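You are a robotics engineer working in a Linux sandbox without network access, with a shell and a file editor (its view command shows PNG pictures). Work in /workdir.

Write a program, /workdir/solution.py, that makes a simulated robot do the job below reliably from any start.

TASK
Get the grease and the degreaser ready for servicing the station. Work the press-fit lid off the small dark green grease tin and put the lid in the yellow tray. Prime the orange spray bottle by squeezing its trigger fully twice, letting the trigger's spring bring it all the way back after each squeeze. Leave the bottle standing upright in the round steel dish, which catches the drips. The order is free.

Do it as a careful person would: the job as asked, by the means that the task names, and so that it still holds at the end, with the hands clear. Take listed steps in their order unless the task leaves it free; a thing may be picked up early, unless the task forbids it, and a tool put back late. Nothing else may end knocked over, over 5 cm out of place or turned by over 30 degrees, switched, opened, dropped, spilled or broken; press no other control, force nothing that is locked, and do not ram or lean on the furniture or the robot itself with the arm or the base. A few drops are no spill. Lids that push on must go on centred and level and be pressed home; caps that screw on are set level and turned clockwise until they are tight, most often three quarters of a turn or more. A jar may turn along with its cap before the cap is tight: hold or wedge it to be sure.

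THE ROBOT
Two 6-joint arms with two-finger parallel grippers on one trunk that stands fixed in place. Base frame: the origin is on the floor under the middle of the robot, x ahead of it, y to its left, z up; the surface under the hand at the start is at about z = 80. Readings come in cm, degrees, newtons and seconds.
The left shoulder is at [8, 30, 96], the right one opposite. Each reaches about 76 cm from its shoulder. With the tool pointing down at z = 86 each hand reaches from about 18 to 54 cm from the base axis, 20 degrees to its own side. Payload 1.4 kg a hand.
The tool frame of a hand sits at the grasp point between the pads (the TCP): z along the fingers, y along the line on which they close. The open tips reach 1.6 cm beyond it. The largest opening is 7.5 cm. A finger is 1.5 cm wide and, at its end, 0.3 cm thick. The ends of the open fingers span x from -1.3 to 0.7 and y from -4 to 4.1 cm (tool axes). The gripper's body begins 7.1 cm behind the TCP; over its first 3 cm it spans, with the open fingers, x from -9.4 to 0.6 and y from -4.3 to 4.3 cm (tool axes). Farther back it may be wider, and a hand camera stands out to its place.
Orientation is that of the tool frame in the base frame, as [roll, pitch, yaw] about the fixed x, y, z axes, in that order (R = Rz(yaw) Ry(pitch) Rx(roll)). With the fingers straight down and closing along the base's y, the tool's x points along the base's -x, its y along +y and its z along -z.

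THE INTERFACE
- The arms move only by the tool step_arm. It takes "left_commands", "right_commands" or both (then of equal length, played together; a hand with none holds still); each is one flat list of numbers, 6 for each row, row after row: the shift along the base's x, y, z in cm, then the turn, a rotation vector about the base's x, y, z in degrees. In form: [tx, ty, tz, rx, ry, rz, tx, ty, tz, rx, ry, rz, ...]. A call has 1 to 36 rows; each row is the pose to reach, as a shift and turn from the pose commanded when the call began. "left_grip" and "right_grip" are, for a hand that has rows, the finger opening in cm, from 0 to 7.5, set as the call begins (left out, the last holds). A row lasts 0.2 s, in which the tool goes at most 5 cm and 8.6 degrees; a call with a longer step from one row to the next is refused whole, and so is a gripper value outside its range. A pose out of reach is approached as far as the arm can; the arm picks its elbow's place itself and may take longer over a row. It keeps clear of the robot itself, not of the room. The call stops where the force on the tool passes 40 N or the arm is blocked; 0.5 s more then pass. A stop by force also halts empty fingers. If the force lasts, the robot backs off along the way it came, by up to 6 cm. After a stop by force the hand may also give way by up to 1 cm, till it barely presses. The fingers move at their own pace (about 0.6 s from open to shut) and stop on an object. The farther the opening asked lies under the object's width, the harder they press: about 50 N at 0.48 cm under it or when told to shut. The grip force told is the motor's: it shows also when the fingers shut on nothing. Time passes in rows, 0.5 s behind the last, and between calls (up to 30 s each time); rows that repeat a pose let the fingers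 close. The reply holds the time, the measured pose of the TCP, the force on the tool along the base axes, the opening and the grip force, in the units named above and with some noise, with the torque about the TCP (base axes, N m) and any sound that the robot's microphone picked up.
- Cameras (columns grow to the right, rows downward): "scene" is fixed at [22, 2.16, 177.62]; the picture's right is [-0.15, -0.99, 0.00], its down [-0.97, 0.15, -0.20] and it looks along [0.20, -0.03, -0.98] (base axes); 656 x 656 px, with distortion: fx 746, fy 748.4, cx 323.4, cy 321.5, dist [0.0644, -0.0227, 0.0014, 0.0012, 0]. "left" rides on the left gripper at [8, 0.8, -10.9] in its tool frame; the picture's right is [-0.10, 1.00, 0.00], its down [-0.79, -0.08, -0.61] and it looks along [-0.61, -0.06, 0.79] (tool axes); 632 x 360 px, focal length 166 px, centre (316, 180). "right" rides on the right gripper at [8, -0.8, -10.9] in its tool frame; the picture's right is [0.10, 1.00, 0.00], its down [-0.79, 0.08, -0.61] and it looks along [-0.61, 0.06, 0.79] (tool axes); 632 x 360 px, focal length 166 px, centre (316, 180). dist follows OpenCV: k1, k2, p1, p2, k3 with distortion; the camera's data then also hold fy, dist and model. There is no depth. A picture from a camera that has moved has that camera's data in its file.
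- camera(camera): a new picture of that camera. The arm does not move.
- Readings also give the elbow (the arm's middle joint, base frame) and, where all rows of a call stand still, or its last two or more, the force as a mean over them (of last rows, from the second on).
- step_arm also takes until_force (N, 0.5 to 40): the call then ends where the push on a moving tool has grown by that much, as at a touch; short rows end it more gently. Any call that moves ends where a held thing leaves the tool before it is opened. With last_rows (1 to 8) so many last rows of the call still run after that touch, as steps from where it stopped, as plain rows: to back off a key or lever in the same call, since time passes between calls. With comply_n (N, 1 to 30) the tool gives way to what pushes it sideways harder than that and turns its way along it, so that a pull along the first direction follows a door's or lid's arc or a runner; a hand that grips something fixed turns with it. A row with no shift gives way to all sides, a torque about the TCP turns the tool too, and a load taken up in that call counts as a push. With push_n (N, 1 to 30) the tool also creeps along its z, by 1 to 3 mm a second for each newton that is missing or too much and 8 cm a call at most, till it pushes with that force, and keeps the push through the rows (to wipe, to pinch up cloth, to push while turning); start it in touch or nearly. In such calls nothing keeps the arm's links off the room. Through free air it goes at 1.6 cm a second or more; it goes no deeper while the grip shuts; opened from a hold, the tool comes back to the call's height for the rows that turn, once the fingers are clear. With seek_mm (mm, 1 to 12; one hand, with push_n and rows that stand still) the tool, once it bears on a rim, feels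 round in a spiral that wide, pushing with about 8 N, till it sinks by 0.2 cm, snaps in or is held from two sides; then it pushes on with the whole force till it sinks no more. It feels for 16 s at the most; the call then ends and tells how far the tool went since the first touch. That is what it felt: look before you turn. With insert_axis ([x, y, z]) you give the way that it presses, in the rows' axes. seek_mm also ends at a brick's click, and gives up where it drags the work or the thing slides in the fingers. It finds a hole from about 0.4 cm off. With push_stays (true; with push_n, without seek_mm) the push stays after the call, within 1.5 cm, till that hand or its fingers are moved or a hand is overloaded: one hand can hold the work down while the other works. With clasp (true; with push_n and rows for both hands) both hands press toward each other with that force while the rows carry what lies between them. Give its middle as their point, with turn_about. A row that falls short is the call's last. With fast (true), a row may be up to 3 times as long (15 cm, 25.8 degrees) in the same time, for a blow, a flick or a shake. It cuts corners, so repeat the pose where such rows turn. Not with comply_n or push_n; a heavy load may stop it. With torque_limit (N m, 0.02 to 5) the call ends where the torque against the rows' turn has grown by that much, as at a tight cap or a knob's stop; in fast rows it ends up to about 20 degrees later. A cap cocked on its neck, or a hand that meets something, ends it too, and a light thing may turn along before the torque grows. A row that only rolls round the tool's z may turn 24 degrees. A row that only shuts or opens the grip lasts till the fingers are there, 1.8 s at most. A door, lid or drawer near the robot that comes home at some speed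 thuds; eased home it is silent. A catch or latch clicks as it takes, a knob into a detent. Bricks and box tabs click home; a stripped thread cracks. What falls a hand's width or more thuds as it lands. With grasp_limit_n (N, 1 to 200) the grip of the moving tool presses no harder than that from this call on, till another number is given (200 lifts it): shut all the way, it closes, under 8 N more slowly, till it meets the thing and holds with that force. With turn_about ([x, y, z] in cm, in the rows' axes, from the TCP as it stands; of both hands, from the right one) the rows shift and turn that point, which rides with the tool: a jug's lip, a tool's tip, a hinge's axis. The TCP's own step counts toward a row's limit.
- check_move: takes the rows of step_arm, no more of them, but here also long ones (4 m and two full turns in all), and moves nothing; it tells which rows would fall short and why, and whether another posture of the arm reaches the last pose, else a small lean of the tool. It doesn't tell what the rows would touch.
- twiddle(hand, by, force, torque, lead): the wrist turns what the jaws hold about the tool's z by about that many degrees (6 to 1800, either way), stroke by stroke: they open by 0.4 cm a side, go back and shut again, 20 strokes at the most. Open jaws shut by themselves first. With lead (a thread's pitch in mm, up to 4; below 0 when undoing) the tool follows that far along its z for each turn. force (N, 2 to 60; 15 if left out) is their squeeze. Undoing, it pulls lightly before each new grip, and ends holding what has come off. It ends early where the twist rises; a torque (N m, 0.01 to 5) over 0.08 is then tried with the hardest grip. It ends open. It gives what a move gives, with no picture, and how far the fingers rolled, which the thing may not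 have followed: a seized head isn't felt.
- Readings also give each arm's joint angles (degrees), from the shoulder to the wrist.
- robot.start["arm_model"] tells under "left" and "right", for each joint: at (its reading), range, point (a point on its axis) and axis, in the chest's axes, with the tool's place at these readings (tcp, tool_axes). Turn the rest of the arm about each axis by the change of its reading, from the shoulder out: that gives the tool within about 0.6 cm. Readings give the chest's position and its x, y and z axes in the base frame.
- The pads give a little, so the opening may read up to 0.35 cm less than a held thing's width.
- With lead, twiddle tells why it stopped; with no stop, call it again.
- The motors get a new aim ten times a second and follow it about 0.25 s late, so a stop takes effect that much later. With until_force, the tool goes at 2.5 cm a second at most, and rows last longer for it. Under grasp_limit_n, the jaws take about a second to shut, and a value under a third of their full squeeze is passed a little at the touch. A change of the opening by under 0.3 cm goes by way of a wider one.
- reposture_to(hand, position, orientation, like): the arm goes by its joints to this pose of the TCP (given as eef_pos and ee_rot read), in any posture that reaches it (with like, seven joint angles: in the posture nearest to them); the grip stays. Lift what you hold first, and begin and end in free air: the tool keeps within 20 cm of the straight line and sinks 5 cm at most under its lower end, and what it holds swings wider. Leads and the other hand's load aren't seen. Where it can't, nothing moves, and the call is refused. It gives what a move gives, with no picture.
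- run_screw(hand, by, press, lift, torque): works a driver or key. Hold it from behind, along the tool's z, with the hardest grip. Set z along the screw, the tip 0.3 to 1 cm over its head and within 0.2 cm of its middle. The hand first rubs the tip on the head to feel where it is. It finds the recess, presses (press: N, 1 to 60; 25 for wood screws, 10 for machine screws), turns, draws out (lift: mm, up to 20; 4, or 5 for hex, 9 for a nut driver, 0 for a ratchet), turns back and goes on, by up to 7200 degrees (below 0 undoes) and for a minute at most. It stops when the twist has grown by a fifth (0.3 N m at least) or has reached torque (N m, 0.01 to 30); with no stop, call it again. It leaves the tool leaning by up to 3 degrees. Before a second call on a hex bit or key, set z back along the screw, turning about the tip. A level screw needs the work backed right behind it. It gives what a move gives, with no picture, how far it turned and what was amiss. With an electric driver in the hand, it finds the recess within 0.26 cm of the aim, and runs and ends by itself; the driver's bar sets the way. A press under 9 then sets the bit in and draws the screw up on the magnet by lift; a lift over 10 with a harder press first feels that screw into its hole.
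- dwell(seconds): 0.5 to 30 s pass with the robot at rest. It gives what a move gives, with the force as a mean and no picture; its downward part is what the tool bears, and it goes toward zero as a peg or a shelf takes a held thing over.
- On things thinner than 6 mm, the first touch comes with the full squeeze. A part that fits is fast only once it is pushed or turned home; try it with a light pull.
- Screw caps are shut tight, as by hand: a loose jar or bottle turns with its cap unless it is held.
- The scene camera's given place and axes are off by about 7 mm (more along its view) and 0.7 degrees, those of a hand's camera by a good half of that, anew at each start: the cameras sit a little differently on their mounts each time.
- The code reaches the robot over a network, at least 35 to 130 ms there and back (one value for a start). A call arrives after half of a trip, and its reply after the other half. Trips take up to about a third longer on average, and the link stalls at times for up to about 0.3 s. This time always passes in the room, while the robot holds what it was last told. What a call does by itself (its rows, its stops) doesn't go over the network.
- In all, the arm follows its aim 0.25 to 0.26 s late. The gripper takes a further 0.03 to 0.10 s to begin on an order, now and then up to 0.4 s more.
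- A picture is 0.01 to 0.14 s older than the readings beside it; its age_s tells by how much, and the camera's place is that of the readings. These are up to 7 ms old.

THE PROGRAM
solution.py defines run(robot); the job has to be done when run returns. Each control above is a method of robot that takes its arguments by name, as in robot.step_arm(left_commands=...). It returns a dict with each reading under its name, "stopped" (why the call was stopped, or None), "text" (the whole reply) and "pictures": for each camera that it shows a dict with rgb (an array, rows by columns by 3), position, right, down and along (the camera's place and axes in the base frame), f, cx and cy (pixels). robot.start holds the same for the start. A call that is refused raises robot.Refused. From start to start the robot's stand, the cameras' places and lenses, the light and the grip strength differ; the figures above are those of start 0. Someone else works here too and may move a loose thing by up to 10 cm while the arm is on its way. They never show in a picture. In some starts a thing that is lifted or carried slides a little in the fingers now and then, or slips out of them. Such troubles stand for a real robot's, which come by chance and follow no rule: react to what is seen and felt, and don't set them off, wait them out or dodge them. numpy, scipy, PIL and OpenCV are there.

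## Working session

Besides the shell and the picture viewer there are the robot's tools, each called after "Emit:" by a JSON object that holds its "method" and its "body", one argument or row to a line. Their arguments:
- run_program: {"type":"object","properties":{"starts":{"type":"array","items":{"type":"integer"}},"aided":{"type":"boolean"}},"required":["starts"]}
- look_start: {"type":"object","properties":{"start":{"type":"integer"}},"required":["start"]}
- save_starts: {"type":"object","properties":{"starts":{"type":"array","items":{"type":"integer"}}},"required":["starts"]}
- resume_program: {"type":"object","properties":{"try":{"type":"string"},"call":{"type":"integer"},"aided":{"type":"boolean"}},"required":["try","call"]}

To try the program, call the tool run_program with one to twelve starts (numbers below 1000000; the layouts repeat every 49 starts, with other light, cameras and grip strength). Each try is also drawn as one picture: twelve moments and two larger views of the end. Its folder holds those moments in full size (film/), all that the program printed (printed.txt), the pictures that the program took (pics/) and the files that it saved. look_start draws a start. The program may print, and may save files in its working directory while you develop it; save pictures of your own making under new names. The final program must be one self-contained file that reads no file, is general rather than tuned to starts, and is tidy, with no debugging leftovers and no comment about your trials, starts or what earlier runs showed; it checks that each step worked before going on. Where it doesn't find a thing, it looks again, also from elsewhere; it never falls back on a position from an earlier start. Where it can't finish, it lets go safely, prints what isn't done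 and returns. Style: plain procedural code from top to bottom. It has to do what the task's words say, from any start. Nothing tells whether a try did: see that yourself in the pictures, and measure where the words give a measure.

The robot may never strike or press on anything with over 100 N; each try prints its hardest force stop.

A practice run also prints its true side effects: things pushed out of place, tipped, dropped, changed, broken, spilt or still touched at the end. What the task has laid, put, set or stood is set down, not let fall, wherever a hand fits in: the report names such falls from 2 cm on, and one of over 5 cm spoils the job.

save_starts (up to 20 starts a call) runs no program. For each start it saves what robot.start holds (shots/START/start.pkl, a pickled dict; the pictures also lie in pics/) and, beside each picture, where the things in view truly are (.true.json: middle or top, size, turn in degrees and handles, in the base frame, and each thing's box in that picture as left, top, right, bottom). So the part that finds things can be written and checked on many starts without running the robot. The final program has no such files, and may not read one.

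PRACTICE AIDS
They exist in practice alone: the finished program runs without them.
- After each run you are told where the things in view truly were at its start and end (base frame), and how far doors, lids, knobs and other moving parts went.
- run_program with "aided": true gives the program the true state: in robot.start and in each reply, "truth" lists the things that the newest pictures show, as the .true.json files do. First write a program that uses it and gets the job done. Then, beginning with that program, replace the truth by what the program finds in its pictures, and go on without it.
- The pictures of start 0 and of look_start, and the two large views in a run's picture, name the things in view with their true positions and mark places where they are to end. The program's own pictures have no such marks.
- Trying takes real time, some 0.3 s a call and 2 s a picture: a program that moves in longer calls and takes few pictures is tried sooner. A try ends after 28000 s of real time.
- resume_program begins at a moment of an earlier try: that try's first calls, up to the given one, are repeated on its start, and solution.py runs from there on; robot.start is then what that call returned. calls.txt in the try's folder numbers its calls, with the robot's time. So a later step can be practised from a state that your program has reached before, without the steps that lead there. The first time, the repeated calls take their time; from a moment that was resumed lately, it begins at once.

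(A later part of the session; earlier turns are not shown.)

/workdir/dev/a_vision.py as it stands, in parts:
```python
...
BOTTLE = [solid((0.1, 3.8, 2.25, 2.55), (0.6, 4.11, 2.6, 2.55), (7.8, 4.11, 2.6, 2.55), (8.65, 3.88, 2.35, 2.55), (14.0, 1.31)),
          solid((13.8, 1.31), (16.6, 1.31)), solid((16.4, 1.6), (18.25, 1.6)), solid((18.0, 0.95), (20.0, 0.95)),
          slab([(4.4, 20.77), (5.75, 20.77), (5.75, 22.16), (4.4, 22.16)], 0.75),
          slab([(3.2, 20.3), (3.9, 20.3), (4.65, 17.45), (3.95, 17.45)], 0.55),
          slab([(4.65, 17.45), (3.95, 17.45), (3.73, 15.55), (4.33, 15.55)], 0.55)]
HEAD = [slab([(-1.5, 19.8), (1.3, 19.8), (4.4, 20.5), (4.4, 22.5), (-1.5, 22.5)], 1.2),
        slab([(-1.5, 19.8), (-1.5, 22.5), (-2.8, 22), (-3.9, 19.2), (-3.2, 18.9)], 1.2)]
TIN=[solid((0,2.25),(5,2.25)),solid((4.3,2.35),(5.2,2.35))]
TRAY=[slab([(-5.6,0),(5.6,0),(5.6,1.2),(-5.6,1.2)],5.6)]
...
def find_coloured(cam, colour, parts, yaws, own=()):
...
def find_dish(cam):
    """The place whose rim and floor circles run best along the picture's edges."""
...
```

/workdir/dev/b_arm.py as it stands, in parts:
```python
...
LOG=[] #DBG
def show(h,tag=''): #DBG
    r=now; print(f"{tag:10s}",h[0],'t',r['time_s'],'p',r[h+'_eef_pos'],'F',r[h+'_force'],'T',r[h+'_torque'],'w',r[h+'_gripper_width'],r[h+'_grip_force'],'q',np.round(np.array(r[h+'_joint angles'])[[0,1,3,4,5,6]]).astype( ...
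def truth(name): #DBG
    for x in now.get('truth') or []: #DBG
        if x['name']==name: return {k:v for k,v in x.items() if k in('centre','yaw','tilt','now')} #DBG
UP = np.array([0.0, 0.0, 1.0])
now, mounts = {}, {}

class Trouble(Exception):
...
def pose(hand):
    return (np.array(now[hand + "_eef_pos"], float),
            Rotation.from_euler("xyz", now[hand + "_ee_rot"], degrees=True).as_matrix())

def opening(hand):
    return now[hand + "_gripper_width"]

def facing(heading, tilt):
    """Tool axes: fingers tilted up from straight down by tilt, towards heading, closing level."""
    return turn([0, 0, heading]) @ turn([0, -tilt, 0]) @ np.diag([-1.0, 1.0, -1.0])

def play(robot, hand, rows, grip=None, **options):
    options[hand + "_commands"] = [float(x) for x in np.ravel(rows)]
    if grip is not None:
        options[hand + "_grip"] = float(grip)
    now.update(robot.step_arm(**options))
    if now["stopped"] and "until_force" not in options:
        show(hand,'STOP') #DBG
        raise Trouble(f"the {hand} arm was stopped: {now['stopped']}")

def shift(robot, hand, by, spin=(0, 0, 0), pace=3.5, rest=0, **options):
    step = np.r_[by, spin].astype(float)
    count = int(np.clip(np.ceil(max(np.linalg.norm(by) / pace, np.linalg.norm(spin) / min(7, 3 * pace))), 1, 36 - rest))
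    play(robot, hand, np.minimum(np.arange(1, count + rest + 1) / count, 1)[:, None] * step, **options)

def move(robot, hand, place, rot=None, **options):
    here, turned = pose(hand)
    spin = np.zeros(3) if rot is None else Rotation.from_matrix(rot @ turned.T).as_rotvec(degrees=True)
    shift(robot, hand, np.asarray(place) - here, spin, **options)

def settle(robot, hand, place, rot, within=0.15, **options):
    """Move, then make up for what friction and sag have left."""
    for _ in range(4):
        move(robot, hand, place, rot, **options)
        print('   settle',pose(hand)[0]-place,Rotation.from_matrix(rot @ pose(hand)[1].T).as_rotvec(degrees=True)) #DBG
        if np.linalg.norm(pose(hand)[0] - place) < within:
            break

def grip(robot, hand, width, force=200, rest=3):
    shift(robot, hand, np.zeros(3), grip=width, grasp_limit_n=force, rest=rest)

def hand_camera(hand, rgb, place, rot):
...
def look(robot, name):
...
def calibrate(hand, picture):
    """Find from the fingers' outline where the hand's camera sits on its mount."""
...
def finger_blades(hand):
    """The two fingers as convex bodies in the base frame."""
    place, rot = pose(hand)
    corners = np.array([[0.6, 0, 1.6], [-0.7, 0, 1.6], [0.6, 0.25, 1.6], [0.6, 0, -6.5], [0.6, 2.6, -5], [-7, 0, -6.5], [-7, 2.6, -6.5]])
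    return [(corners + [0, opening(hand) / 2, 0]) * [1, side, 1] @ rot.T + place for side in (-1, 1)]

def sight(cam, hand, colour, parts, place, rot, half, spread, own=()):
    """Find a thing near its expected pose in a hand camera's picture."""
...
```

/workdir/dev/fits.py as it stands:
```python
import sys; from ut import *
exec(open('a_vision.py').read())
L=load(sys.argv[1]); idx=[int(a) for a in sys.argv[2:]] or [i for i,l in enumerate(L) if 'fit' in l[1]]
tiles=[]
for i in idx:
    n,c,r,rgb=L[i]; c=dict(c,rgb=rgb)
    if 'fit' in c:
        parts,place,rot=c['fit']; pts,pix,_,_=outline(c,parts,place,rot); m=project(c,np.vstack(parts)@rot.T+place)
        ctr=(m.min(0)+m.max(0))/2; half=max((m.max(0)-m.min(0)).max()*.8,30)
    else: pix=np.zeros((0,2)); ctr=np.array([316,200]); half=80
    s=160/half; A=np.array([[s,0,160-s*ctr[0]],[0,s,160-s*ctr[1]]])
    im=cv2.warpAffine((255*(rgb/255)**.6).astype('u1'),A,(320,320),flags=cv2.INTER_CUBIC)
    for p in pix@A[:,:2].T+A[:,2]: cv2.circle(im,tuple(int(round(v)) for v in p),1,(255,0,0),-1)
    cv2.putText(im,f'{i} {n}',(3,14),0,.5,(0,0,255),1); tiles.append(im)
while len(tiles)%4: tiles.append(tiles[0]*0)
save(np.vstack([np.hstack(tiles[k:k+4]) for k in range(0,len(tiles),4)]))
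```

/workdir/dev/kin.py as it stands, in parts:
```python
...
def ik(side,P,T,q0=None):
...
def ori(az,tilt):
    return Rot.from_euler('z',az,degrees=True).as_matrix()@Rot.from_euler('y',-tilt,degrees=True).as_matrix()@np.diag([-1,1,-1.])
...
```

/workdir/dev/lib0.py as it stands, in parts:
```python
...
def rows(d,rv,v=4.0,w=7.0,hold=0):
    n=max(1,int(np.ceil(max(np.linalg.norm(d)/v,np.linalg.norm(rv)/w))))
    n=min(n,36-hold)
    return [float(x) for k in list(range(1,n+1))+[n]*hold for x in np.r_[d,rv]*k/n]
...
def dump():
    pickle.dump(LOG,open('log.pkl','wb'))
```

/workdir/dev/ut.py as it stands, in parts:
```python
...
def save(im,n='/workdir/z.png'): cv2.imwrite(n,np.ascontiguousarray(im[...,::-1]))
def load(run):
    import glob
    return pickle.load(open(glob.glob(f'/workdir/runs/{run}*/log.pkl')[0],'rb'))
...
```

View /workdir/z.png

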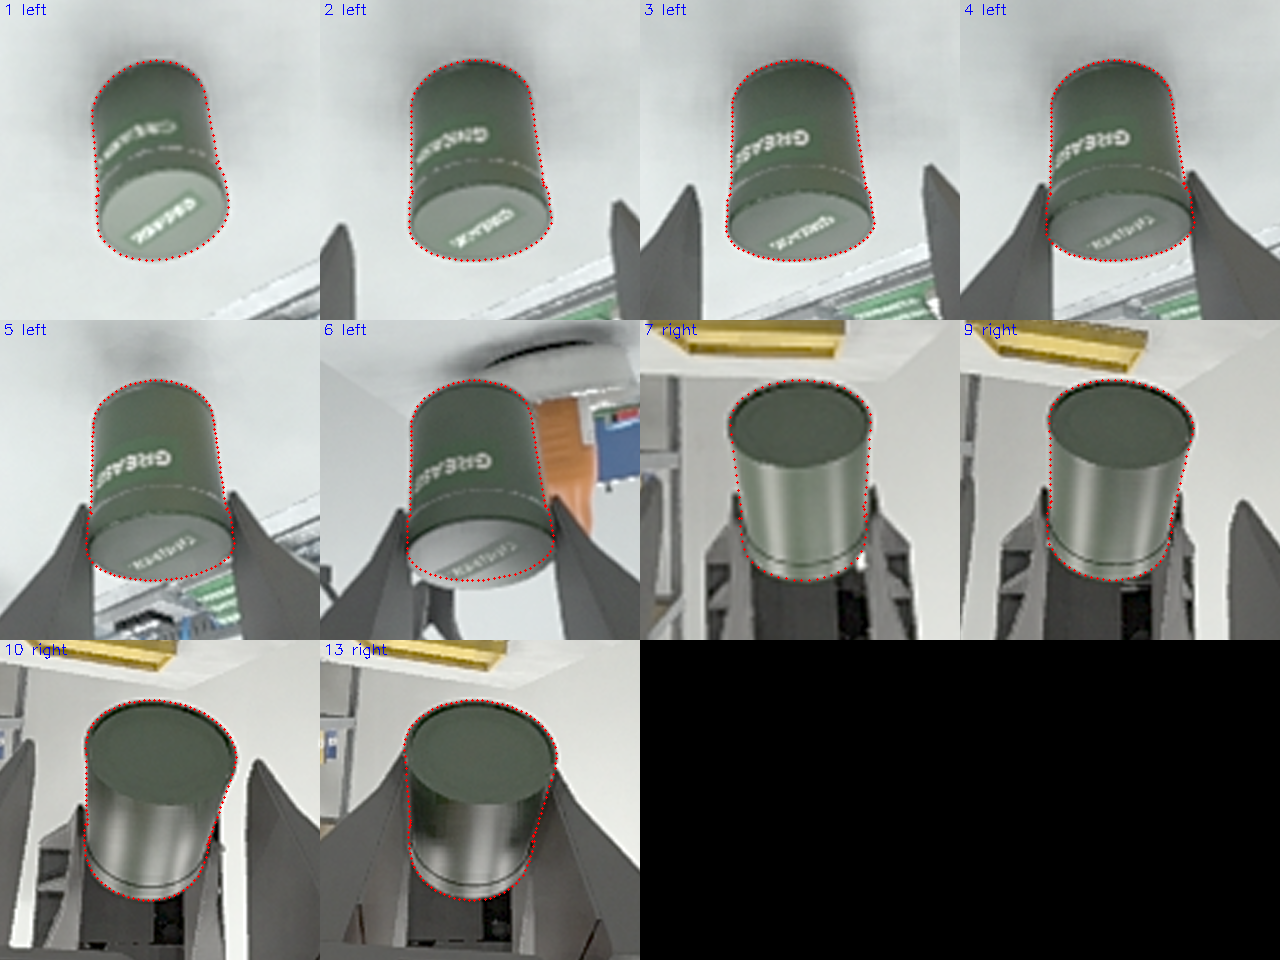

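```bash
cd /workdir/dev; python3 - <<'E'
from ut import *
L=load('005')
ims=[cv2.resize(L[-1][3][60:300,196:436],(480,480),interpolation=cv2.INTER_CUBIC),cv2.resize(L[-3][3][60:300,196:436],(480,480),interpolation=cv2.INTER_CUBIC),cv2.resize(L[-2][3][270:370,240:340],(480,480),interpolation=cv2.INTER_CUBIC)]
save(np.hstack(ims))
E
cat > t_reach.py <<'E'
from kin import *
np.set_printoptions(precision=0,suppress=True,linewidth=200)
def turn(v): return Rot.from_rotvec(np.asarray(v,float),degrees=True).as_matrix()
def tg(place,rot,az,tilt,h,depth,back=0):
    tool=rot@ori(az,tilt); return place+h*rot[:,2]-(1.6-depth+back)*tool[:,2],tool
def ok(side,P,T):
    q,e=ik(side,P,T); return e<.05,q
for x in (40,48,53,58,63,68):
  for y in (-6,4,14,22):
    T=np.array([x,y,80.]); a=np.degrees(np.arctan2(y-30,x-6)); b=np.degrees(np.arctan2(y+30,x-6))
    tl=next((t for t in range(10,65,5) if ok('left',*tg(T,np.eye(3),a,t,4,0))[0] and ok('left',*tg(T,np.eye(3),a,t,4,0,8))[0]),None)
    out=[]
    for th in (0,15,25):
        hr=b; R=turn([0,0,hr])@turn([0,th,0]); W=T+[0,0,7]
        l=ok('left',*tg(W,R,-90,max(tl or 60,25),4,0)); r=ok('right',*tg(W,R,0,85,1.7,.9))
        out.append(f"th{th} L{l[1] if l[0] else '--'} R{r[1] if r[0] else '--'}")
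    print(x,y,round(a),round(b),tl,*out)
E
python3 t_reach.py
```

```text
40 -6 -47 35 10 th0 L[46. 36. 70. 49. 86. -8.] R-- th15 L[39. 41. 64. 54. 70. -9.] R[ 35.   9. 151. -49.  90.   0.] th25 L[35. 45. 59. 58. 60. -9.] R[ 35.   6. 141. -28.  90.   0.]
40 4 -37 45 10 th0 L[37. 20. 94. 41. 87. -8.] R[ 45.  30. 144. -79.  90.   0.] th15 L[29. 24. 90. 45. 70. -9.] R[ 45.  20. 135. -45.  90.   0.] th25 L[ 24.  29.  86.  48.  59. -11.] R[ 45.  18. 126. -24.  90.   0.]
40 14 -25 52 10 th0 L[ 24.  10. 108.  38.  84. -13.] R[ 52.  38. 124. -67.  90.   0.] th15 L[ 15.  15. 102.  44.  68. -16.] R[ 52.  32. 115. -37.  90.   0.] th25 L[ 10.  20.  98.  49.  58. -19.] R[ 52.  32. 105. -17.  90.   0.]
40 22 -13 57 10 th0 L[ 11.   4. 113.  39.  81. -20.] R[ 57.  47. 106. -57.  90.   0.] th15 L[  2.  12. 105.  47.  65. -25.] R[ 57.  43.  95. -28.  90.   0.] th25 L[ -3.  19.  99.  54.  56. -28.] R[57. 45. 83. -7. 90.  0.]
48 -6 -41 30 20 th0 L[ 39.  58.  31.  67.  81. -19.] R[ 30.  30. 143. -78.  90.   0.] th15 L-- R[ 30.  20. 134. -45.  90.   0.] th25 L-- R[ 30.  19. 125. -24.  90.   0.]
48 4 -32 39 10 th0 L[ 30.  37.  69.  50.  81. -19.] R[ 39.  36. 129. -70.  90.   0.] th15 L[ 24.  46.  55.  62.  66. -20.] R[ 39.  29. 119. -39.  90.   0.] th25 L[ 20.  55.  41.  72.  57. -22.] R[ 39.  29. 109. -18.  90.   0.]
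48 14 -21 46 10 th0 L[ 19.  26.  85.  45.  80. -23.] R[ 46.  45. 110. -59.  90.   0.] th15 L[ 12.  35.  73.  57.  65. -25.] R[ 46.  40.  99. -30.  90.   0.] th25 L[  8.  43.  62.  66.  56. -27.] R[46. 42. 88. -9. 90.  0.]
48 22 -11 51 10 th0 L[  8.  22.  91.  45.  78. -28.] R[ 51.  54.  90. -49.  90.   0.] th15 L[  2.  32.  77.  58.  64. -31.] R[ 51.  52.  77. -20.  90.   0.] th25 L[ -2.  41.  66.  69.  56. -34.] R[51. 56. 62.  2. 90.  0.]
53 -6 -37 27 30 th0 L-- R[ 27.  35. 132. -72.  90.   0.] th15 L-- R[ 27.  27. 123. -40.  90.   0.] th25 L-- R[ 27.  27. 113. -20.  90.   0.]
53 4 -29 36 20 th0 L[ 27.  51.  44.  62.  79. -25.] R[ 36.  41. 118. -64.  90.   0.] th15 L-- R[ 36.  36. 108. -34.  90.   0.] th25 L-- R[ 36.  36.  97. -14.  90.   0.]
53 14 -19 43 10 th0 L[ 17.  38.  66.  53.  78. -28.] R[ 43.  50.  99. -53.  90.   0.] th15 L[ 11.  53.  43.  72.  64. -30.] R[ 43.  47.  87. -24.  90.   0.] th25 L-- R[43. 50. 74. -3. 90.  0.]
53 22 -10 48 10 th0 L[  7.  34.  73.  52.  76. -32.] R[ 48.  60.  77. -42.  90.   0.] th15 L[  1.  48.  51.  70.  63. -35.] R[ 48.  60.  62. -12.  90.   0.] th25 L-- R[48. 68. 39. 13. 90.  0.]
58 -6 -35 25 35 th0 L-- R[ 25.  40. 120. -65.  90.   0.] th15 L-- R[ 25.  34. 110. -35.  90.   0.] th25 L-- R[ 25.  35. 100. -15.  90.   0.]
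58 4 -27 33 25 th0 L-- R[ 33.  47. 106. -57.  90.   0.] th15 L-- R[ 33.  43.  95. -28.  90.   0.] th25 L-- R[33. 45. 83. -7. 90.  0.]
58 14 -17 40 20 th0 L[ 15.  57.  33.  69.  76. -32.] R[ 40.  56.  85. -47.  90.   0.] th15 L-- R[ 40.  55.  72. -17.  90.   0.] th25 L-- R[40. 60. 54.  6. 90.  0.]
58 22 -9 45 15 th0 L[  6.  50.  47.  64.  75. -36.] R[ 45.  68.  61. -34.  90.   0.] th15 L-- R[45. 72. 37.  0. 90.  0.] th25 L-- R--
63 -6 -32 23 45 th0 L-- R[ 23.  46. 107. -58.  90.   0.] th15 L-- R[ 23.  42.  96. -28.  90.   0.] th25 L-- R[23. 44. 84. -8. 90.  0.]
63 4 -25 31 35 th0 L-- R[ 31.  53.  92. -50.  90.   0.] th15 L-- R[ 31.  51.  79. -20.  90.   0.] th25 L-- R[31. 55. 64.  1. 90.  0.]
63 14 -16 38 30 th0 L-- R[ 38.  64.  69. -38.  90.   0.] th15 L-- R[38. 66. 50. -6. 90.  0.] th25 L-- R--
63 22 -8 42 25 th0 L-- R[ 42.  82.  33. -19.  90.   0.] th15 L-- R-- th25 L-- R--
68 -6 -30 21 55 th0 L-- R[ 21.  53.  91. -50.  90.   0.] th15 L-- R[ 21.  51.  79. -20.  90.   0.] th25 L-- R[21. 55. 64.  1. 90.  0.]
68 4 -23 29 45 th0 L-- R[ 29.  61.  75. -41.  90.   0.] th15 L-- R[ 29.  62.  59. -10.  90.   0.] th25 L-- R[29. 71. 32. 17. 90.  0.]
68 14 -14 35 40 th0 L-- R[ 35.  76.  44. -25.  90.   0.] th15 L-- R-- th25 L-- R--
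68 22 -7 40 35 th0 L-- R-- th15 L-- R-- th25 L-- R--
```

View /workdir/z.png

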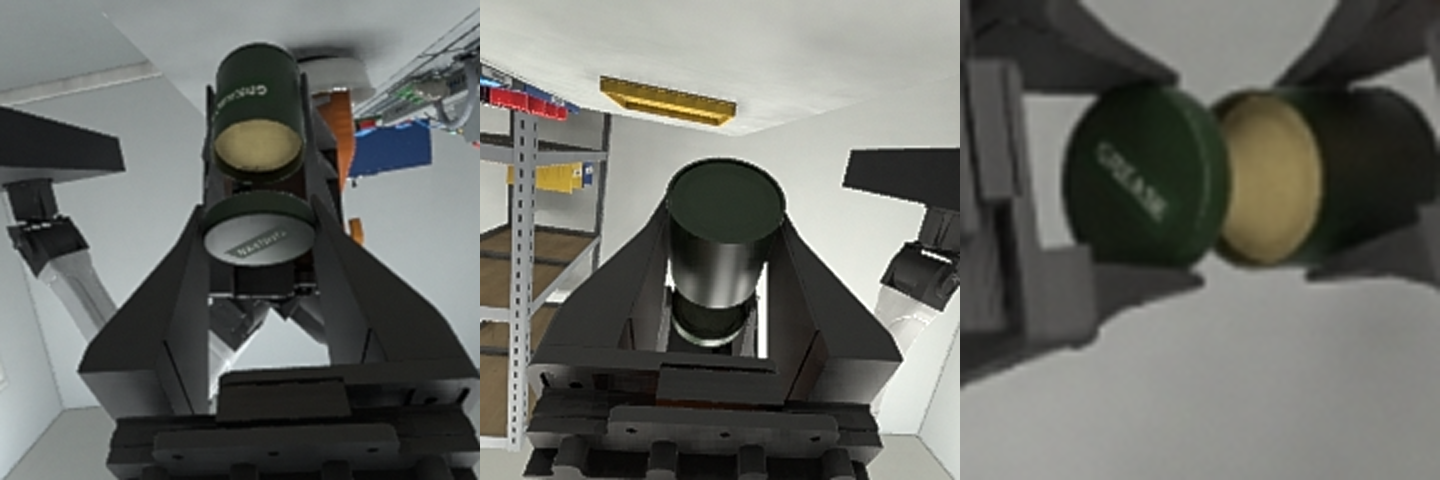

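```bash
cd /workdir/dev; python3 - <<'E'
s=open('b_arm.py').read()
s=s.replace('now, mounts = {}, {}','now, mounts, aims = {}, {}, {}')
s=s.replace('''    now.update(robot.step_arm(**options))
    if now["stopped"] and "until_force" not in options:
        show(hand,'STOP') #DBG
''','''    now.update(robot.step_arm(**options))
    aims[hand] = aims[hand][0] + rows[-1][:3], turn(rows[-1][3:]) @ aims[hand][1]
    if 'reach' in now['text'] or 'heard' in now['text']: show(hand,'note') #DBG
    if now["stopped"]:
        aims[hand] = pose(hand)
        show(hand,'STOP') #DBG
''')
s=s.replace('''def settle(''','''def lag(hand):
    """How far the commanded pose lies from the measured one, as a shift and a turn."""
    place, rot = pose(hand)
    return np.r_[aims[hand][0] - place, Rotation.from_matrix(aims[hand][1] @ rot.T).as_rotvec(degrees=True)]

def settle(''')
s=s.replace("        print('   settle',pose(hand)[0]-place,Rotation.from_matrix(rot @ pose(hand)[1].T).as_rotvec(degrees=True)) #DBG\n","")
s=s.replace('''            break

def grip(''','''            break
    if np.linalg.norm(pose(hand)[0] - place) > .3: print('   settle',hand,pose(hand)[0]-place,Rotation.from_matrix(rot @ pose(hand)[1].T).as_rotvec(degrees=True)) #DBG

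def grip(''')
open('b_arm.py','w').write(s)
E
cat > c_main.py <<'E'

SHOULDER = {"left": np.array([6.0, 30.0, 0.0]), "right": np.array([6.0, -30.0, 0.0])}
PARK = {"left": ([31, 34, 99], facing(0, 25)), "right": ([33, -34, 100], facing(0, 80))}
DISH_FLOOR, DISH_RIM = 1.4, 4.2

def bearing(hand, place):
    return np.degrees(np.arctan2(*(place - SHOULDER[hand])[1::-1]))

def distance(hand, place):
    return np.linalg.norm((place - SHOULDER[hand])[:2])

def holds(hand):
    return opening(hand) > 2.5 and now[hand + "_grip_force"] > 10

def in_hand(hand, place, rot):
    here, turned = pose(hand)
    return turned.T @ (place - here), turned.T @ rot

def carried(hand, hold):
    here, turned = pose(hand)
    return here + turned @ hold[0], turned @ hold[1]

def pose_for(hold, place, rot):
    turned = rot @ hold[1].T
    return place - turned @ hold[0], turned

def survey(robot, thing):
    cam = look(robot, "scene")
    score, place, yaw = {"bottle": lambda: find_coloured(cam, "orange", BOTTLE, range(0, 360, 15), HEAD),
                         "tin": lambda: find_coloured(cam, "green", TIN, [0]),
                         "tray": lambda: find_coloured(cam, "yellow", TRAY, range(-45, 45, 15)),
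                         "dish": lambda: find_dish(cam)}[thing]()
    print('survey',thing,'%.2f'%score,place,yaw,truth({'bottle':'degreaser bottle','tin':'grease tin','tray':'reject tray','dish':'steel parts dish'}[thing])) #DBG
    if score < 0.3:
        raise Trouble(f"the {thing} was not found")
    return place, turn([0, 0, yaw])

def see(robot, hand, colour, parts, place, rot, half, lean=5, own=()):
    cam = look(robot, hand)
    p0,r0=place,rot #DBG
    place, rot, good = sight(cam, hand, colour, parts, place, rot, half, [3, 3, 3, lean, lean, lean], own)
    p,r=pose(hand); LOG[-1][1]['fit']=(parts,place,rot) #DBG
    print(f'see#{len(LOG)-1} t',now['time_s'],hand[0],colour,place,'d',place-p0,Rotation.from_matrix(rot@r0.T).as_rotvec(degrees=True),'%.2f'%good,'tip',rot.T@(p+1.6*r[:,2]-place),*[truth(n) for n in {'orange':['degreaser bottle','degreaser bottle trigger'],'green':['grease tin','grease tin lid'],'yellow':['reject tray']}[colour]]) #DBG
    if good < 0.45:
        raise Trouble(f"the {hand} camera did not find the {colour} thing where it was expected")
    return place, rot

def see_bottle(robot, place, rot, half=(1.5, 1.5, 1.5)):
    return see(robot, "right", "orange", BOTTLE, place, rot, half, 5, HEAD)

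def bottle_grasp(place, rot, along, back):
    way = rot[:, 1] * np.sign(rot[:, 1] @ (place - SHOULDER["right"]))
    return place + along * rot[:, 0] + 15.7 * rot[:, 2] - (0.7 + back) * way, np.c_[-rot[:, 2], np.cross(rot[:, 2], way), way]

def reach_bottle(robot, place, rot, along, width):
    for back in (3.5, 2.0):
        settle(robot, "right", *bottle_grasp(place, rot, along, back), grip=width)
        place, rot = see_bottle(robot, place, rot)
    settle(robot, "right", *bottle_grasp(place, rot, along, 0), pace=0.6)
    return see_bottle(robot, place, rot)

def back_off(robot, hand, by):
    shift(robot, hand, -by * pose(hand)[1][:, 2], pace=1.5)

def stand_bottle_in_dish(robot):
    spot, rot = survey(robot, "bottle")
    move(robot, "right", *bottle_grasp(spot, rot, 0, 9))
    place, rot = see_bottle(robot, spot, rot, (4, 4, 3))
    place, rot = reach_bottle(robot, place, rot, 0, 4.75)
    grip(robot, "right", 0, 40, rest=5)
    show('right','grip') #DBG
    if not 2.8 < opening("right") < 3.7:
        raise Trouble("the fingers missed the bottle's collar")
    place, rot = see_bottle(robot, place, rot)
    hold, unloaded = in_hand("right", place, rot), lag("right")
    for height in (1.5, 3, 4.5, 6.2):
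        move(robot, "right", *pose_for(hold, place + height * UP, rot), pace=1)
        show('right','lift'); print(lag('right')) #DBG
    settle(robot, "right", *pose_for(hold, place + 6.2 * UP, rot), within=0.5)
    dish, _ = survey(robot, "dish")
    goal = place + dish - spot - 0.8 * rot[:, 0] + DISH_FLOOR * UP
    settle(robot, "right", *pose_for(hold, goal + 4.8 * UP, rot), within=0.4, pace=1.5)
    survey(robot, "dish") #DBG
    see_bottle(robot, *carried("right", hold))
    settle(robot, "right", *pose_for(hold, goal + 0.8 * UP, rot), within=0.3, pace=0.8)
    load = lag("right") - unloaded
    show('right','low'); print(load) #DBG
    shift(robot, "right", -0.8 * UP - load[:3], -load[3:], pace=0.5)
    show('right','down') #DBG
    place, rot = see_bottle(robot, *carried("right", hold))
    for width in (3.6, 4.1, 4.75):
        grip(robot, "right", width, rest=0)
    show('right','open') #DBG
    back_off(robot, "right", 4)
    show('right','back') #DBG
    return see_bottle(robot, place, rot)

def prime_bottle(robot, place, rot):
    for k in range(2):
        place, rot = reach_bottle(robot, place, rot, 1.5, 7.5)
        grip(robot, "right", 6.7, rest=0)
        grip(robot, "right", 0, 30, rest=7)
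        show('right','squeeze') #DBG
        see_bottle(robot, place, rot) #DBG
        for width in (5.6, 5.95, 6.3, 6.7, 7.5):
            grip(robot, "right", width, rest=0)
            show('right','open') #DBG
        place, rot = see_bottle(robot, place, rot)
        back_off(robot, "right", 3.5)
    back_off(robot, "right", 6)
    see_bottle(robot, place, rot)

def tin_grasp(place, rot, azimuth, tilt, height, depth, back=0):
    tool = rot @ facing(azimuth, tilt)
    return place + height * rot[:, 2] - (1.6 - depth + back) * tool[:, 2], tool

def blades_on(hand, place, rot):
    return [(blade - place) @ rot for blade in finger_blades(hand)]

def take_tin(robot, hand, parts, place, rot, grasp, own=(), width=7.5):
    move(robot, hand, *tin_grasp(place, rot, *grasp, 8), grip=width)
    place, rot = see(robot, hand, "green", parts, place, rot, (4, 4, 3), 4, own)
    for back in (3.5, 0):
        settle(robot, hand, *tin_grasp(place, rot, *grasp, back), pace=1)
        place, rot = see(robot, hand, "green", parts, place, rot, (1, 1, 1), 3, own)
    grip(robot, hand, 0, 40, rest=5)
    show(hand,'grip') #DBG
    if not 4.1 < opening(hand) < 4.9:
        raise Trouble("the fingers missed the tin")
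    return see(robot, hand, "green", parts, place, rot, (1, 1, 1), 3, own)

def open_tin(robot):
    spot, _ = survey(robot, "tin")
    tilt = np.clip(35 + 2 * (distance("left", spot) - 62), 35, 55)
    home = take_tin(robot, "left", TIN, spot, turn([0, 0, bearing("left", spot)]), (0, tilt, 4.0, 0))
    hold = in_hand("left", *home)
    for share in np.linspace(0, 1, 21):
        work = home[0] + share * np.r_[[44, 6] - home[0][:2], 0]
        if distance("left", work) < 52 and distance("right", work) < 63:
            break
    work[2] += 6.5
    rot = turn([0, 0, bearing("right", work)]) @ turn([0, 15, 0]) @ turn([0, 0, -90])
    move(robot, "left", *pose_for(hold, home[0] + 3 * UP, home[1]), pace=1)
    settle(robot, "left", *pose_for(hold, work, rot), within=0.4, pace=1.5)
    place, rot = see(robot, "left", "green", TIN, *carried("left", hold), (1, 1, 1), 3)
    move(robot, "right", [30, -10, 98], facing(40, 70))
    held = take_tin(robot, "right", TIN, place, rot, (90, 85, 1.5, 0.9), blades_on("left", place, rot))
    hold_right = in_hand("right", *held)
    look(robot,'scene') #DBG
    grip(robot, "right", 0, rest=0)
    for k in range(8):
        shift(robot, "left", 1.5 * rot[:, 2], pace=0.5)
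        show('left','pull'); show('right'); look(robot,'left'); print(now['left_ee_rot'],now['right_ee_rot'],truth('grease tin'),truth('grease tin lid')) #DBG
        gap = (carried("left", hold)[0] - carried("right", hold_right)[0] - place + held[0]) @ rot[:, 2]
        print('gap',gap) #DBG
        if gap > 3:
            break
    tray, tray_rot = survey(robot, "tray")
    lid_rot = turn([0, 0, bearing("left", tray)])
    tray = tray + home[0] - spot
    move(robot, "left", *pose_for(hold, tray + 8 * UP, lid_rot), pace=2)
    settle(robot, "left", *pose_for(hold, tray + 2 * UP, lid_rot), within=0.5)
    tray, tray_rot = see(robot, "left", "yellow", TRAY, tray, tray_rot, (4, 4, 1), 4)
    settle(robot, "left", *pose_for(hold, tray - 3.3 * UP, lid_rot), pace=0.8)
    show('left','lid down'); look(robot,'left'); print(truth('grease tin lid')) #DBG
    grip(robot, "left", 5.6, rest=1)
    shift(robot, "left", 6 * UP, pace=1.5)
    look(robot,'left'); print(truth('grease tin lid')) #DBG
    move(robot, "left", *pose_for(hold, tray + 8 * UP, lid_rot), grip=7.5)
    there, turned = carried("right", hold_right)
    place, rot = there + place - held[0], turned @ held[1].T @ rot
    place, rot = take_tin(robot, "left", TIN[:1], place, rot, (0, tilt, 3.7, 0), blades_on("right", there, turned), 6.5)
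    hold = in_hand("left", place, rot)
    grip(robot, "right", 7.5, rest=1)
    back_off(robot, "right", 8)
    move(robot, "right", [30, -10, 98], facing(40, 70))
    settle(robot, "left", *pose_for(hold, home[0] + 1.5 * UP, home[1]), within=0.4, pace=1.5)
    hold = in_hand("left", *see(robot, "left", "green", TIN[:1], *carried("left", hold), (1, 1, 1), 3))
    settle(robot, "left", *pose_for(hold, home[0] - 0.1 * UP, home[1]), pace=0.5)
    show('left','tin down'); look(robot,'left'); print(truth('grease tin')) #DBG
    grip(robot, "left", 6.5, rest=1)
    back_off(robot, "left", 6)
    move(robot, "left", *PARK["left"])
    move(robot, "right", *PARK["right"])
    look(robot,'scene') #DBG

def run(robot):
    now.update(robot.start)
    for hand in ("left", "right"):
        aims[hand] = pose(hand)
        calibrate(hand, robot.start["pictures"][hand])
    try:
        move(robot, "left", *PARK["left"])
        move(robot, "right", [33, -34, 99], facing(0, 15))
        move(robot, "right", *PARK["right"])
        survey(robot,'dish') #DBG
        prime_bottle(robot, *stand_bottle_in_dish(robot))
        move(robot, "right", *PARK["right"])
        open_tin(robot)
    except Trouble as why:
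        print("Not done:", why)
        look(robot,'scene') #DBG
    finally: pickle.dump(LOG,open('log.pkl','wb')) #DBG
E
cat a_vision.py b_arm.py c_main.py > ../solution.py; python3 -c "import ast;ast.parse(open('../solution.py').read())"
```

```text
(no output)
```

Emit:
{"method": "run_program", "body": {
  "starts": [0],
  "aided": true
}}

```text
start 0: the program ran to its end; ended at 81 s after 84 calls; force stops 0; side effects: cleaner trigger is still touched; cleaner is still touched; picture: runs/006_start0/film.png
truly, at the start (base frame, cm): grease tin middle [48.2, 9.0, 82.5], turned -90.0 degrees; degreaser bottle trigger middle [45.2, -1.1, 98.0], turned to -0.0 degrees (shut 0.0, open 20.0); degreaser bottle middle [45.2, -4.2, 91.2], turned -90.0 degrees; parts dish top [48.0, -21.0, 81.4], turned -90.0 degrees; reject tray middle [46.0, 23.0, 80.6], turned -90.0 degrees; steel parts dish middle [48.0, -21.0, 82.1], turned -90.0 degrees; grease tin lid middle [48.2, 9.0, 84.8], turned -90.0 degrees; spare end cap middle [66.5, 28.7, 80.7], turned -90.0 degrees; wide-bore cylinder body middle [66.6, 35.5, 81.5], turned 82.0 degrees; spare end cap middle [66.5, 23.7, 80.7], turned -90.0 degrees; wide-bore cylinder body middle [66.4, 40.4, 81.5], turned -136.0 degrees; upper coils middle [71.5, 29.9, 81.7], slid to 0.0 (shut 0.0, open 0.8); upper coils middle [71.5, 27.5, 81.7], slid to 0.0 (shut 0.0, open 0.8); coil spring middle [71.5, 29.9, 80.9], turned 153.0 degrees; coil spring middle [71.5, 27.5, 80.9], turned -12.0 degrees; upper coils middle [71.2, 22.5, 81.7], slid to 0.0 (shut 0.0, open 0.8)
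truly, at the end (base frame, cm): grease tin middle [48.2, 9.0, 82.5], turned -90.0 degrees; degreaser bottle trigger middle [37.0, -22.9, 98.6], turned to -0.0 degrees (shut 0.0, open 20.0); degreaser bottle middle [41.1, -23.7, 92.4], turned -55.0 degrees; parts dish top [48.0, -21.0, 81.4], turned -91.0 degrees; steel parts dish middle [48.0, -21.0, 82.1], turned -91.0 degrees; reject tray middle [46.0, 23.0, 80.6], turned -90.0 degrees; grease tin lid middle [48.2, 9.0, 84.8], turned -90.0 degrees; wide-bore cylinder body middle [66.6, 35.5, 81.5], turned 82.0 degrees; wide-bore cylinder body middle [66.4, 40.4, 81.5], turned -136.0 degrees; spare end cap middle [66.5, 28.7, 80.7], turned -90.0 degrees; wide-bore cylinder body middle [66.5, 45.7, 81.5], turned 46.0 degrees; spare end cap middle [66.5, 23.7, 80.7], turned -90.0 degrees; wide-bore cylinder body middle [66.5, 50.3, 81.5], turned -99.0 degrees; narrow-bore cylinder body middle [71.6, 35.3, 81.5], turned -42.0 degrees; upper coils middle [71.5, 29.9, 81.7], slid to 0.0 (shut 0.0, open 0.8); upper coils middle [71.5, 27.5, 81.7], slid to 0.0 (shut 0.0, open 0.8)
truly, parts that move: degreaser bottle trigger turns from 0 (shut) to 20 (open) degrees: -0 at the start, -0 to 20 on the way, -0 at the end; upper coils slides from 0 (shut) to 8 (open) mm: 0 at the start, 0 to 0 on the way, 0 at the end; spring feeder slide slides from 0 (shut) to 66 (open) mm: 0 at the start, 0 to 0 on the way, 0 at the end
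 [ 47.7  -24.    80.49] d [-0.41  0.55 -0.06] [0.21 0.   2.63] 0.79 tip [ 0.81 -1.3  15.49] {'centre': [46.8, -22.0, 92.7], 'yaw': -69.0, 'tilt': 1} {'centre': [45.8, -19.1, 99.4], 'now': -0.0}
see#17 t 62.9 r orange [ 47.59 -23.87  80.46] d [-0.11  0.13 -0.03] [ 0.14 -0.35  3.79] 0.95 tip [ 1.48  2.39 15.72] {'centre': [46.6, -22.0, 92.6], 'yaw': -65.0, 'tilt': 0} {'centre': [45.3, -19.2, 99.4], 'now': -0.0}
see#18 t 64.7 r orange [ 47.62 -23.86  80.51] d [0.03 0.01 0.05] [0.2  0.04 0.31] 0.91 tip [ 1.59  1.08 15.77] {'centre': [46.6, -22.0, 92.6], 'yaw': -65.0, 'tilt': 0} {'centre': [45.3, -19.2, 99.4], 'now': -0.0}
see#19 t 66.5 r orange [ 47.61 -23.75  80.55] d [-0.01  0.11  0.04] [-0.03  0.09  0.34] 0.84 tip [ 1.3  -0.79 15.75] {'centre': [46.6, -22.0, 92.6], 'yaw': -65.0, 'tilt': 0} {'centre': [45.3, -19.2, 99.4], 'now': -0.0}
note       r t 70.3 p [46.6, -22.08, 96.18] F [-2.2, 0.2, 0.4] T [-0.16, -0.2, 0.0] w 5.14 28.7 q [2, 5, 155, -68, 66, -5]  ['heard: click']
squeeze    r t 70.3 p [46.6, -22.08, 96.18] F [-2.2, 0.2, 0.4] T [-0.16, -0.2, 0.0] w 5.14 28.7 q [2, 5, 155, -68, 66, -5]  ['heard: click']
see#20 t 70.3 r orange [ 47.43 -23.26  80.51] d [-0.18  0.48 -0.04] [ 1.26  0.19 -1.65] 0.87 tip [ 0.92 -0.86 15.69] {'centre': [46.5, -21.7, 92.7], 'yaw': -66.0, 'tilt': 1} {'centre': [45.7, -19.8, 99.5], 'now': 20.0}
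open       r t 72.8 p [46.59, -21.88, 96.16] F [0.7, -0.2, 0.7] T [-0.1, 0.0, 0.07] w 5.44 9.0 q [2, 5, 155, -68, 66, -5]  
open       r t 74.5 p [46.56, -21.78, 96.1] F [-0.4, 0.5, 0.8] T [-0.08, -0.16, 0.07] w 6.0 5.8 q [2, 5, 155, -67, 65, -5]  
open       r t 75.7 p [46.56, -21.75, 96.09] F [-2.0, -0.3, -0.9] T [-0.07, -0.09, -0.04] w 6.31 0.3 q [2, 5, 155, -67, 65, -4]  
open       r t 77.0 p [46.56, -21.75, 96.08] F [-0.3, -0.8, -0.3] T [-0.06, -0.05, -0.03] w 6.73 0.3 q [2, 5, 155, -67, 65, -4]  
open       r t 77.9 p [46.55, -21.67, 96.15] F [-0.9, 0.3, 0.9] T [-0.01, 0.01, -0.04] w 7.52 0.1 q [2, 5, 155, -68, 65, -4]  
see#21 t 77.9 r orange [ 46.94 -22.58  80.59] d [-0.67  1.17  0.04] [ 1.92  1.69 -0.2 ] 0.81 tip [ 0.81 -0.89 15.58] {'centre': [46.2, -21.1, 92.8], 'yaw': -65.0, 'tilt': 3} {'centre': [45.1, -18.6, 99.7], 'now': -0.0}
see#22 t 80.7 r orange [ 44.45 -23.35  81.04] d [-2.49 -0.77  0.45] [ 5.26 -5.98  0.19] 0.42 tip [ 0.8   3.91 15.48] {'centre': [41.2, -23.7, 92.4], 'yaw': -55.0, 'tilt': 26} {'centre': [37.0, -22.9, 98.6], 'now': -0.0}
Not done: the right camera did not find the orange thing where it was expected
```

```bash
cd /workdir; cat runs/006_start0/printed.txt | cut -c1-290 | head -50; cd dev; python3 fits.py 006 2 3 4 5 6 9 10 11 13 14 15 16 19 20 21 22
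```

```text
calib left [ 0.12  0.79 -0.35] 0.9878048780487805
calib right [0.19 0.11 0.04] 0.9390243902439024
survey dish 0.81 [ 47.75 -23.25  80.  ] 0.0 {'centre': [48.0, -21.0, 82.1], 'yaw': -90.0, 'tilt': 0}
survey bottle 0.97 [44.87 -6.56 80.  ] 92.0 {'centre': [45.2, -4.2, 91.2], 'yaw': -90.0, 'tilt': 0}
see#2 t 9.0 r orange [45.69 -6.23 78.92] d [ 0.82  0.33 -1.08] [-5.04  1.05  0.48] 0.96 tip [-1.84  9.5  16.19] {'centre': [45.2, -4.2, 91.2], 'yaw': -90.0, 'tilt': 0} {'centre': [45.2, -1.1, 98.0], 'now': -0.0}
   settle right [0.15 0.1  0.5 ] [-0.66  0.74 -0.05]
see#3 t 12.8 r orange [45.75 -6.43 79.2 ] d [ 0.06 -0.2   0.29] [0.01 0.78 1.78] 0.96 tip [ 0.36  2.66 15.93] {'centre': [45.2, -4.2, 91.2], 'yaw': -90.0, 'tilt': 0} {'centre': [45.2, -1.1, 98.0], 'now': -0.0}
see#4 t 16.1 r orange [45.78 -6.5  79.22] d [ 0.03 -0.07  0.02] [ 0.03  0.17 -0.18] 0.93 tip [ 0.16  1.04 15.89] {'centre': [45.2, -4.2, 91.2], 'yaw': -90.0, 'tilt': 0} {'centre': [45.2, -1.1, 98.0], 'now': -0.0}
see#5 t 19.9 r orange [45.75 -6.55 79.22] d [-0.03 -0.05  0.  ] [0.1  0.11 0.44] 0.78 tip [ 0.06 -0.97 15.56] {'centre': [45.2, -4.2, 91.2], 'yaw': -87.0, 'tilt': 0} {'centre': [45.1, -1.1, 98.0], 'now': -0.0}
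grip       r t 22.5 p [45.67, -5.11, 94.84] F [-2.7, -1.2, 1.4] T [0.06, 0.09, -0.02] w 3.24 38.3 q [46, 21, 137, -65, 132, -3]  
see#6 t 22.5 r orange [45.74 -6.55 79.26] d [-0.01 -0.    0.04] [-0.32  0.33  2.39] 0.86 tip [-0.03 -0.98 15.64] {'centre': [45.2, -4.2, 91.3], 'yaw': -87.0, 'tilt': 0} {'centre': [45.0, -1.1, 98.0], 'now': -0.0}
lift       r t 23.8 p [45.52, -5.21, 94.99] F [-0.1, 0.7, -7.1] T [0.13, -0.22, -0.04] w 3.24 38.7 q [46, 19, 137, -61, 132, -3]  
[ 0.3   0.17  1.49  1.21 -1.67 -0.09]
lift       r t 25.1 p [45.14, -5.61, 95.2] F [1.2, 1.7, -6.8] T [0.05, 0.03, -0.07] w 3.28 38.4 q [46, 16, 136, -53, 132, -3]  
[ 0.83  0.67  4.13  5.17 -5.79 -0.55]
lift       r t 26.7 p [45.75, -5.05, 98.39] F [1.1, 0.6, -6.9] T [-0.04, 0.1, -0.01] w 3.42 45.8 q [46, 13, 134, -52, 132, -4]  
[ 0.75  0.61  5.08  7.04 -7.02 -0.21]
lift       r t 27.8 p [45.94, -4.88, 101.2] F [0.0, -0.9, -8.1] T [0.1, -0.13, 0.02] w 3.42 45.7 q [46, 10, 132, -50, 132, -3]  
[ 0.48  0.38  4.92  6.64 -6.34 -0.11]
   settle right [0.1  0.13 0.46] [-0.41  0.34  0.09]
survey dish 0.81 [ 48.   -23.25  80.  ] 0.0 {'centre': [48.0, -21.0, 82.1], 'yaw': -90.0, 'tilt': 0}
survey dish 0.46 [ 47.5 -23.   80. ] 0.0 {'centre': [48.0, -21.0, 82.1], 'yaw': -90.0, 'tilt': 0}
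see#9 t 32.7 r orange [ 47.79 -25.94  85.24] d [-1.04 -2.13 -0.43] [-6.68  3.57  4.93] 0.82 tip [-0.08 -1.18 16.51] {'centre': [47.8, -22.3, 96.7], 'yaw': -77.0, 'tilt': 9} {'centre': [47.7, -18.5, 103.1], 'now': -0.0}
   settle right [0.01 0.3  0.39] [-0.37  0.99 -0.64]
low        r t 37.4 p [48.9, -22.29, 97.5] F [0.1, 2.4, 0.0] T [0.16, -0.02, 0.0] w 3.32 43.2 q [14, 5, 151, -65, 100, -5]  
[ 0.42 -1.08  2.27 -0.59 -4.44 -2.95]
down       r t 39.4 p [49.05, -22.2, 97.07] F [-2.5, -1.6, 3.9] T [-0.06, 0.21, 0.1] w 3.31 42.2 q [14, 7, 151, -67, 100, -4]  
see#10 t 39.4 r orange [ 48.18 -24.65  80.94] d [-1.33 -1.23 -0.53] [-3.83  3.44  1.23] 0.70 tip [-0.04 -1.38 16.44] {'centre': [48.0, -21.8, 92.8], 'yaw': -77.0, 'tilt': 7} {'centre': [47.9, -18.3, 99.3], 'now': -0.0}
open       r t 42.9 p [49.02, -22.38, 96.94] F [0.0, 0.1, 0.8] T [-0.01, 0.15, -0.01] w 4.71 0.0 q [14, 7, 151, -67, 99, -4]  
back       r t 44.1 p [45.17, -22.84, 96.69] F [4.5, -1.0, -3.0] T [-0.02, -0.01, 0.02] w 4.71 0.0 q [15, 0, 160, -68, 101, -4]  
see#11 t 44.1 r orange [ 48.08 -24.38  80.44] d [-0.11  0.27 -0.51] [ 4.33 -2.81  0.18] 0.87 tip [ 0.74  1.5  16.27] {'centre': [47.2, -22.6, 92.6], 'yaw': -71.0, 'tilt': 0} {'centre': [46.3, -19.7, 99.4], 'now': -0.0}
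see#12 t 46.4 r orange [ 48.21 -24.55  80.47] d [ 0.14 -0.17  0.03] [-0.08 -0.12  7.58] 0.88 tip [ 1.92  2.32 15.82] {'centre': [47.3, -22.5, 92.6], 'yaw': -73.0, 'tilt': 0} {'centre': [46.3, -19.6, 99.4], 'now': -0.0}
see#13 t 48.4 r orange [ 48.14 -24.54  80.48] d [-0.07  0.02  0.01] [0.12 0.78 2.51] 0.90 tip [ 1.63  1.05 15.76] {'centre': [47.3, -22.5, 92.6], 'yaw': -73.0, 'tilt': 0} {'centre': [46.3, -19.6, 99.4], 'now': -0.0}
see#14 t 50.8 r orange [ 48.11 -24.54  80.55] d [-0.03 -0.01  0.06] [-0.01  0.39  0.92] 0.83 tip [ 1.43 -0.92 15.74] {'centre': [47.3, -22.5, 92.6], 'yaw': -72.0, 'tilt': 0} {'centre': [46.4, -19.6, 99.4], 'now': -0.0}
note       r t 54.6 p [47.43, -22.39, 96.01] F [-1.9, 0.3, 1.2] T [-0.15, -0.01, 0.03] w 5.21 28.3 q [6, 5, 154, -67, 77, -5]  ['heard: click']
squeeze    r t 54.6 p [47.43, -22.39, 96.01] F [-1.9, 0.3, 1.2] T [-0.15, -0.01, 0.03] w 5.21 28.3 q [6, 5, 154, -67, 77, -5]  ['heard: click']
see#15 t 54.6 r orange [ 47.87 -23.92  80.52] d [-0.24  0.62 -0.03] [ 1.09  0.01 -3.01] 0.86 tip [ 0.97 -1.01 15.54] {'centre': [47.1, -22.2, 92.7], 'yaw': -73.0, 'tilt': 1} {'centre': [46.5, -20.2, 99.5], 'now': 20.0}
open       r t 56.5 p [47.43, -22.31, 96.01] F [-0.9, -0.4, -0.4] T [-0.09, -0.22, -0.04] w 5.8 10.0 q [6, 5, 154, -67, 76, -5]  
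open       r t 58.0 p [47.44, -22.26, 96.03] F [1.6, 0.5, 0.3] T [0.04, -0.02, -0.05] w 6.14 10.8 q [6, 5, 154, -67, 76, -5]  
open       r t 58.8 p [47.44, -22.28, 96.02] F [-0.6, 0.0, 0.1] T [-0.09, -0.04, -0.04] w 6.24 0.1 q [6, 5, 154, -67, 76, -5]  
open       r t 59.7 p [47.41, -22.22, 96.0] F [-0.7, -0.1, 0.4] T [-0.07, -0.07, -0.08] w 6.75 0.1 q [6, 5, 154, -67, 76, -5]  
open       r t 60.7 p [47.37, -22.19, 95.9] F [-1.1, -0.3, -0.1] T [-0.09, -0.1, -0.03] w 7.45 0.4 q [6, 5, 154, -67, 76, -4]  
see#16 t 60.7 r orange [ 47.7  -24.    80.49] d [-0.41  0.55 -0.06] [0.21 0.   2.63] 0.79 tip [ 0.81 -1.3  15.49] {'centre': [46.8, -22.0, 92.7], 'yaw': -69.0, 'tilt': 1} {'centre': [45.8, -19.1, 99.4], 'now': -0.0}
see#17 t 62.9 r orange [ 47.59 -23.87  80.46] d [-0.11  0.13 -0.03] [ 0.14 -0.35  3.79] 0.95 tip [ 1.48  2.39 15.72] {'centre': [46.6, -22.0, 92.6], 'yaw': -65.0, 'tilt': 0} {'centre': [45.3, -19.2, 99.4], 'now': -0.0}
see#18 t 64.7 r orange [ 47.62 -23.86  80.51] d [0.03 0.01 0.05] [0.2  0.04 0.31] 0.91 tip [ 1.59  1.08 15.77] {'centre': [46.6, -22.0, 92.6], 'yaw': -65.0, 'tilt': 0} {'centre': [45.3, -19.2, 99.4], 'now': -0.0}
see#19 t 66.5 r orange [ 47.61 -23.75  80.55] d [-0.01  0.11  0.04] [-0.03  0.09  0.34] 0.84 tip [ 1.3  -0.79 15.75] {'centre': [46.6, -22.0, 92.6], 'yaw': -65.0, 'tilt': 0} {'centre': [45.3, -19.2, 99.4], 'now': -0.0}
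note       r t 70.3 p [46.6, -22.08, 96.18] F [-2.2, 0.2, 0.4] T [-0.16, -0.2, 0.0] w 5.14 28.7 q [2, 5, 155, -68, 66, -5]  ['heard: click']
squeeze    r t 70.3 p [46.6, -22.08, 96.18] F [-2.2, 0.2, 0.4] T [-0.16, -0.2, 0.0] w 5.14 28.7 q [2, 5, 155, -68, 66, -5]  ['heard: click']
see#20 t 70.3 r orange [ 47.43 -23.26  80.51] d [-0.18  0.48 -0.04] [ 1.26  0.19 -1.65] 0.87 tip [ 0.92 -0.86 15.69] {'centre': [46.5, -21.7, 92.7], 'yaw': -66.0, 'tilt': 1} {'centre': [45.7, -19.8, 99.5], 'now': 20.0}
open       r t 72.8 p [46.59, -21.88, 96.16] F [0.7, -0.2, 0.7] T [-0.1, 0.0, 0.07] w 5.44 9.0 q [2, 5, 155, -68, 66, -5]  
```

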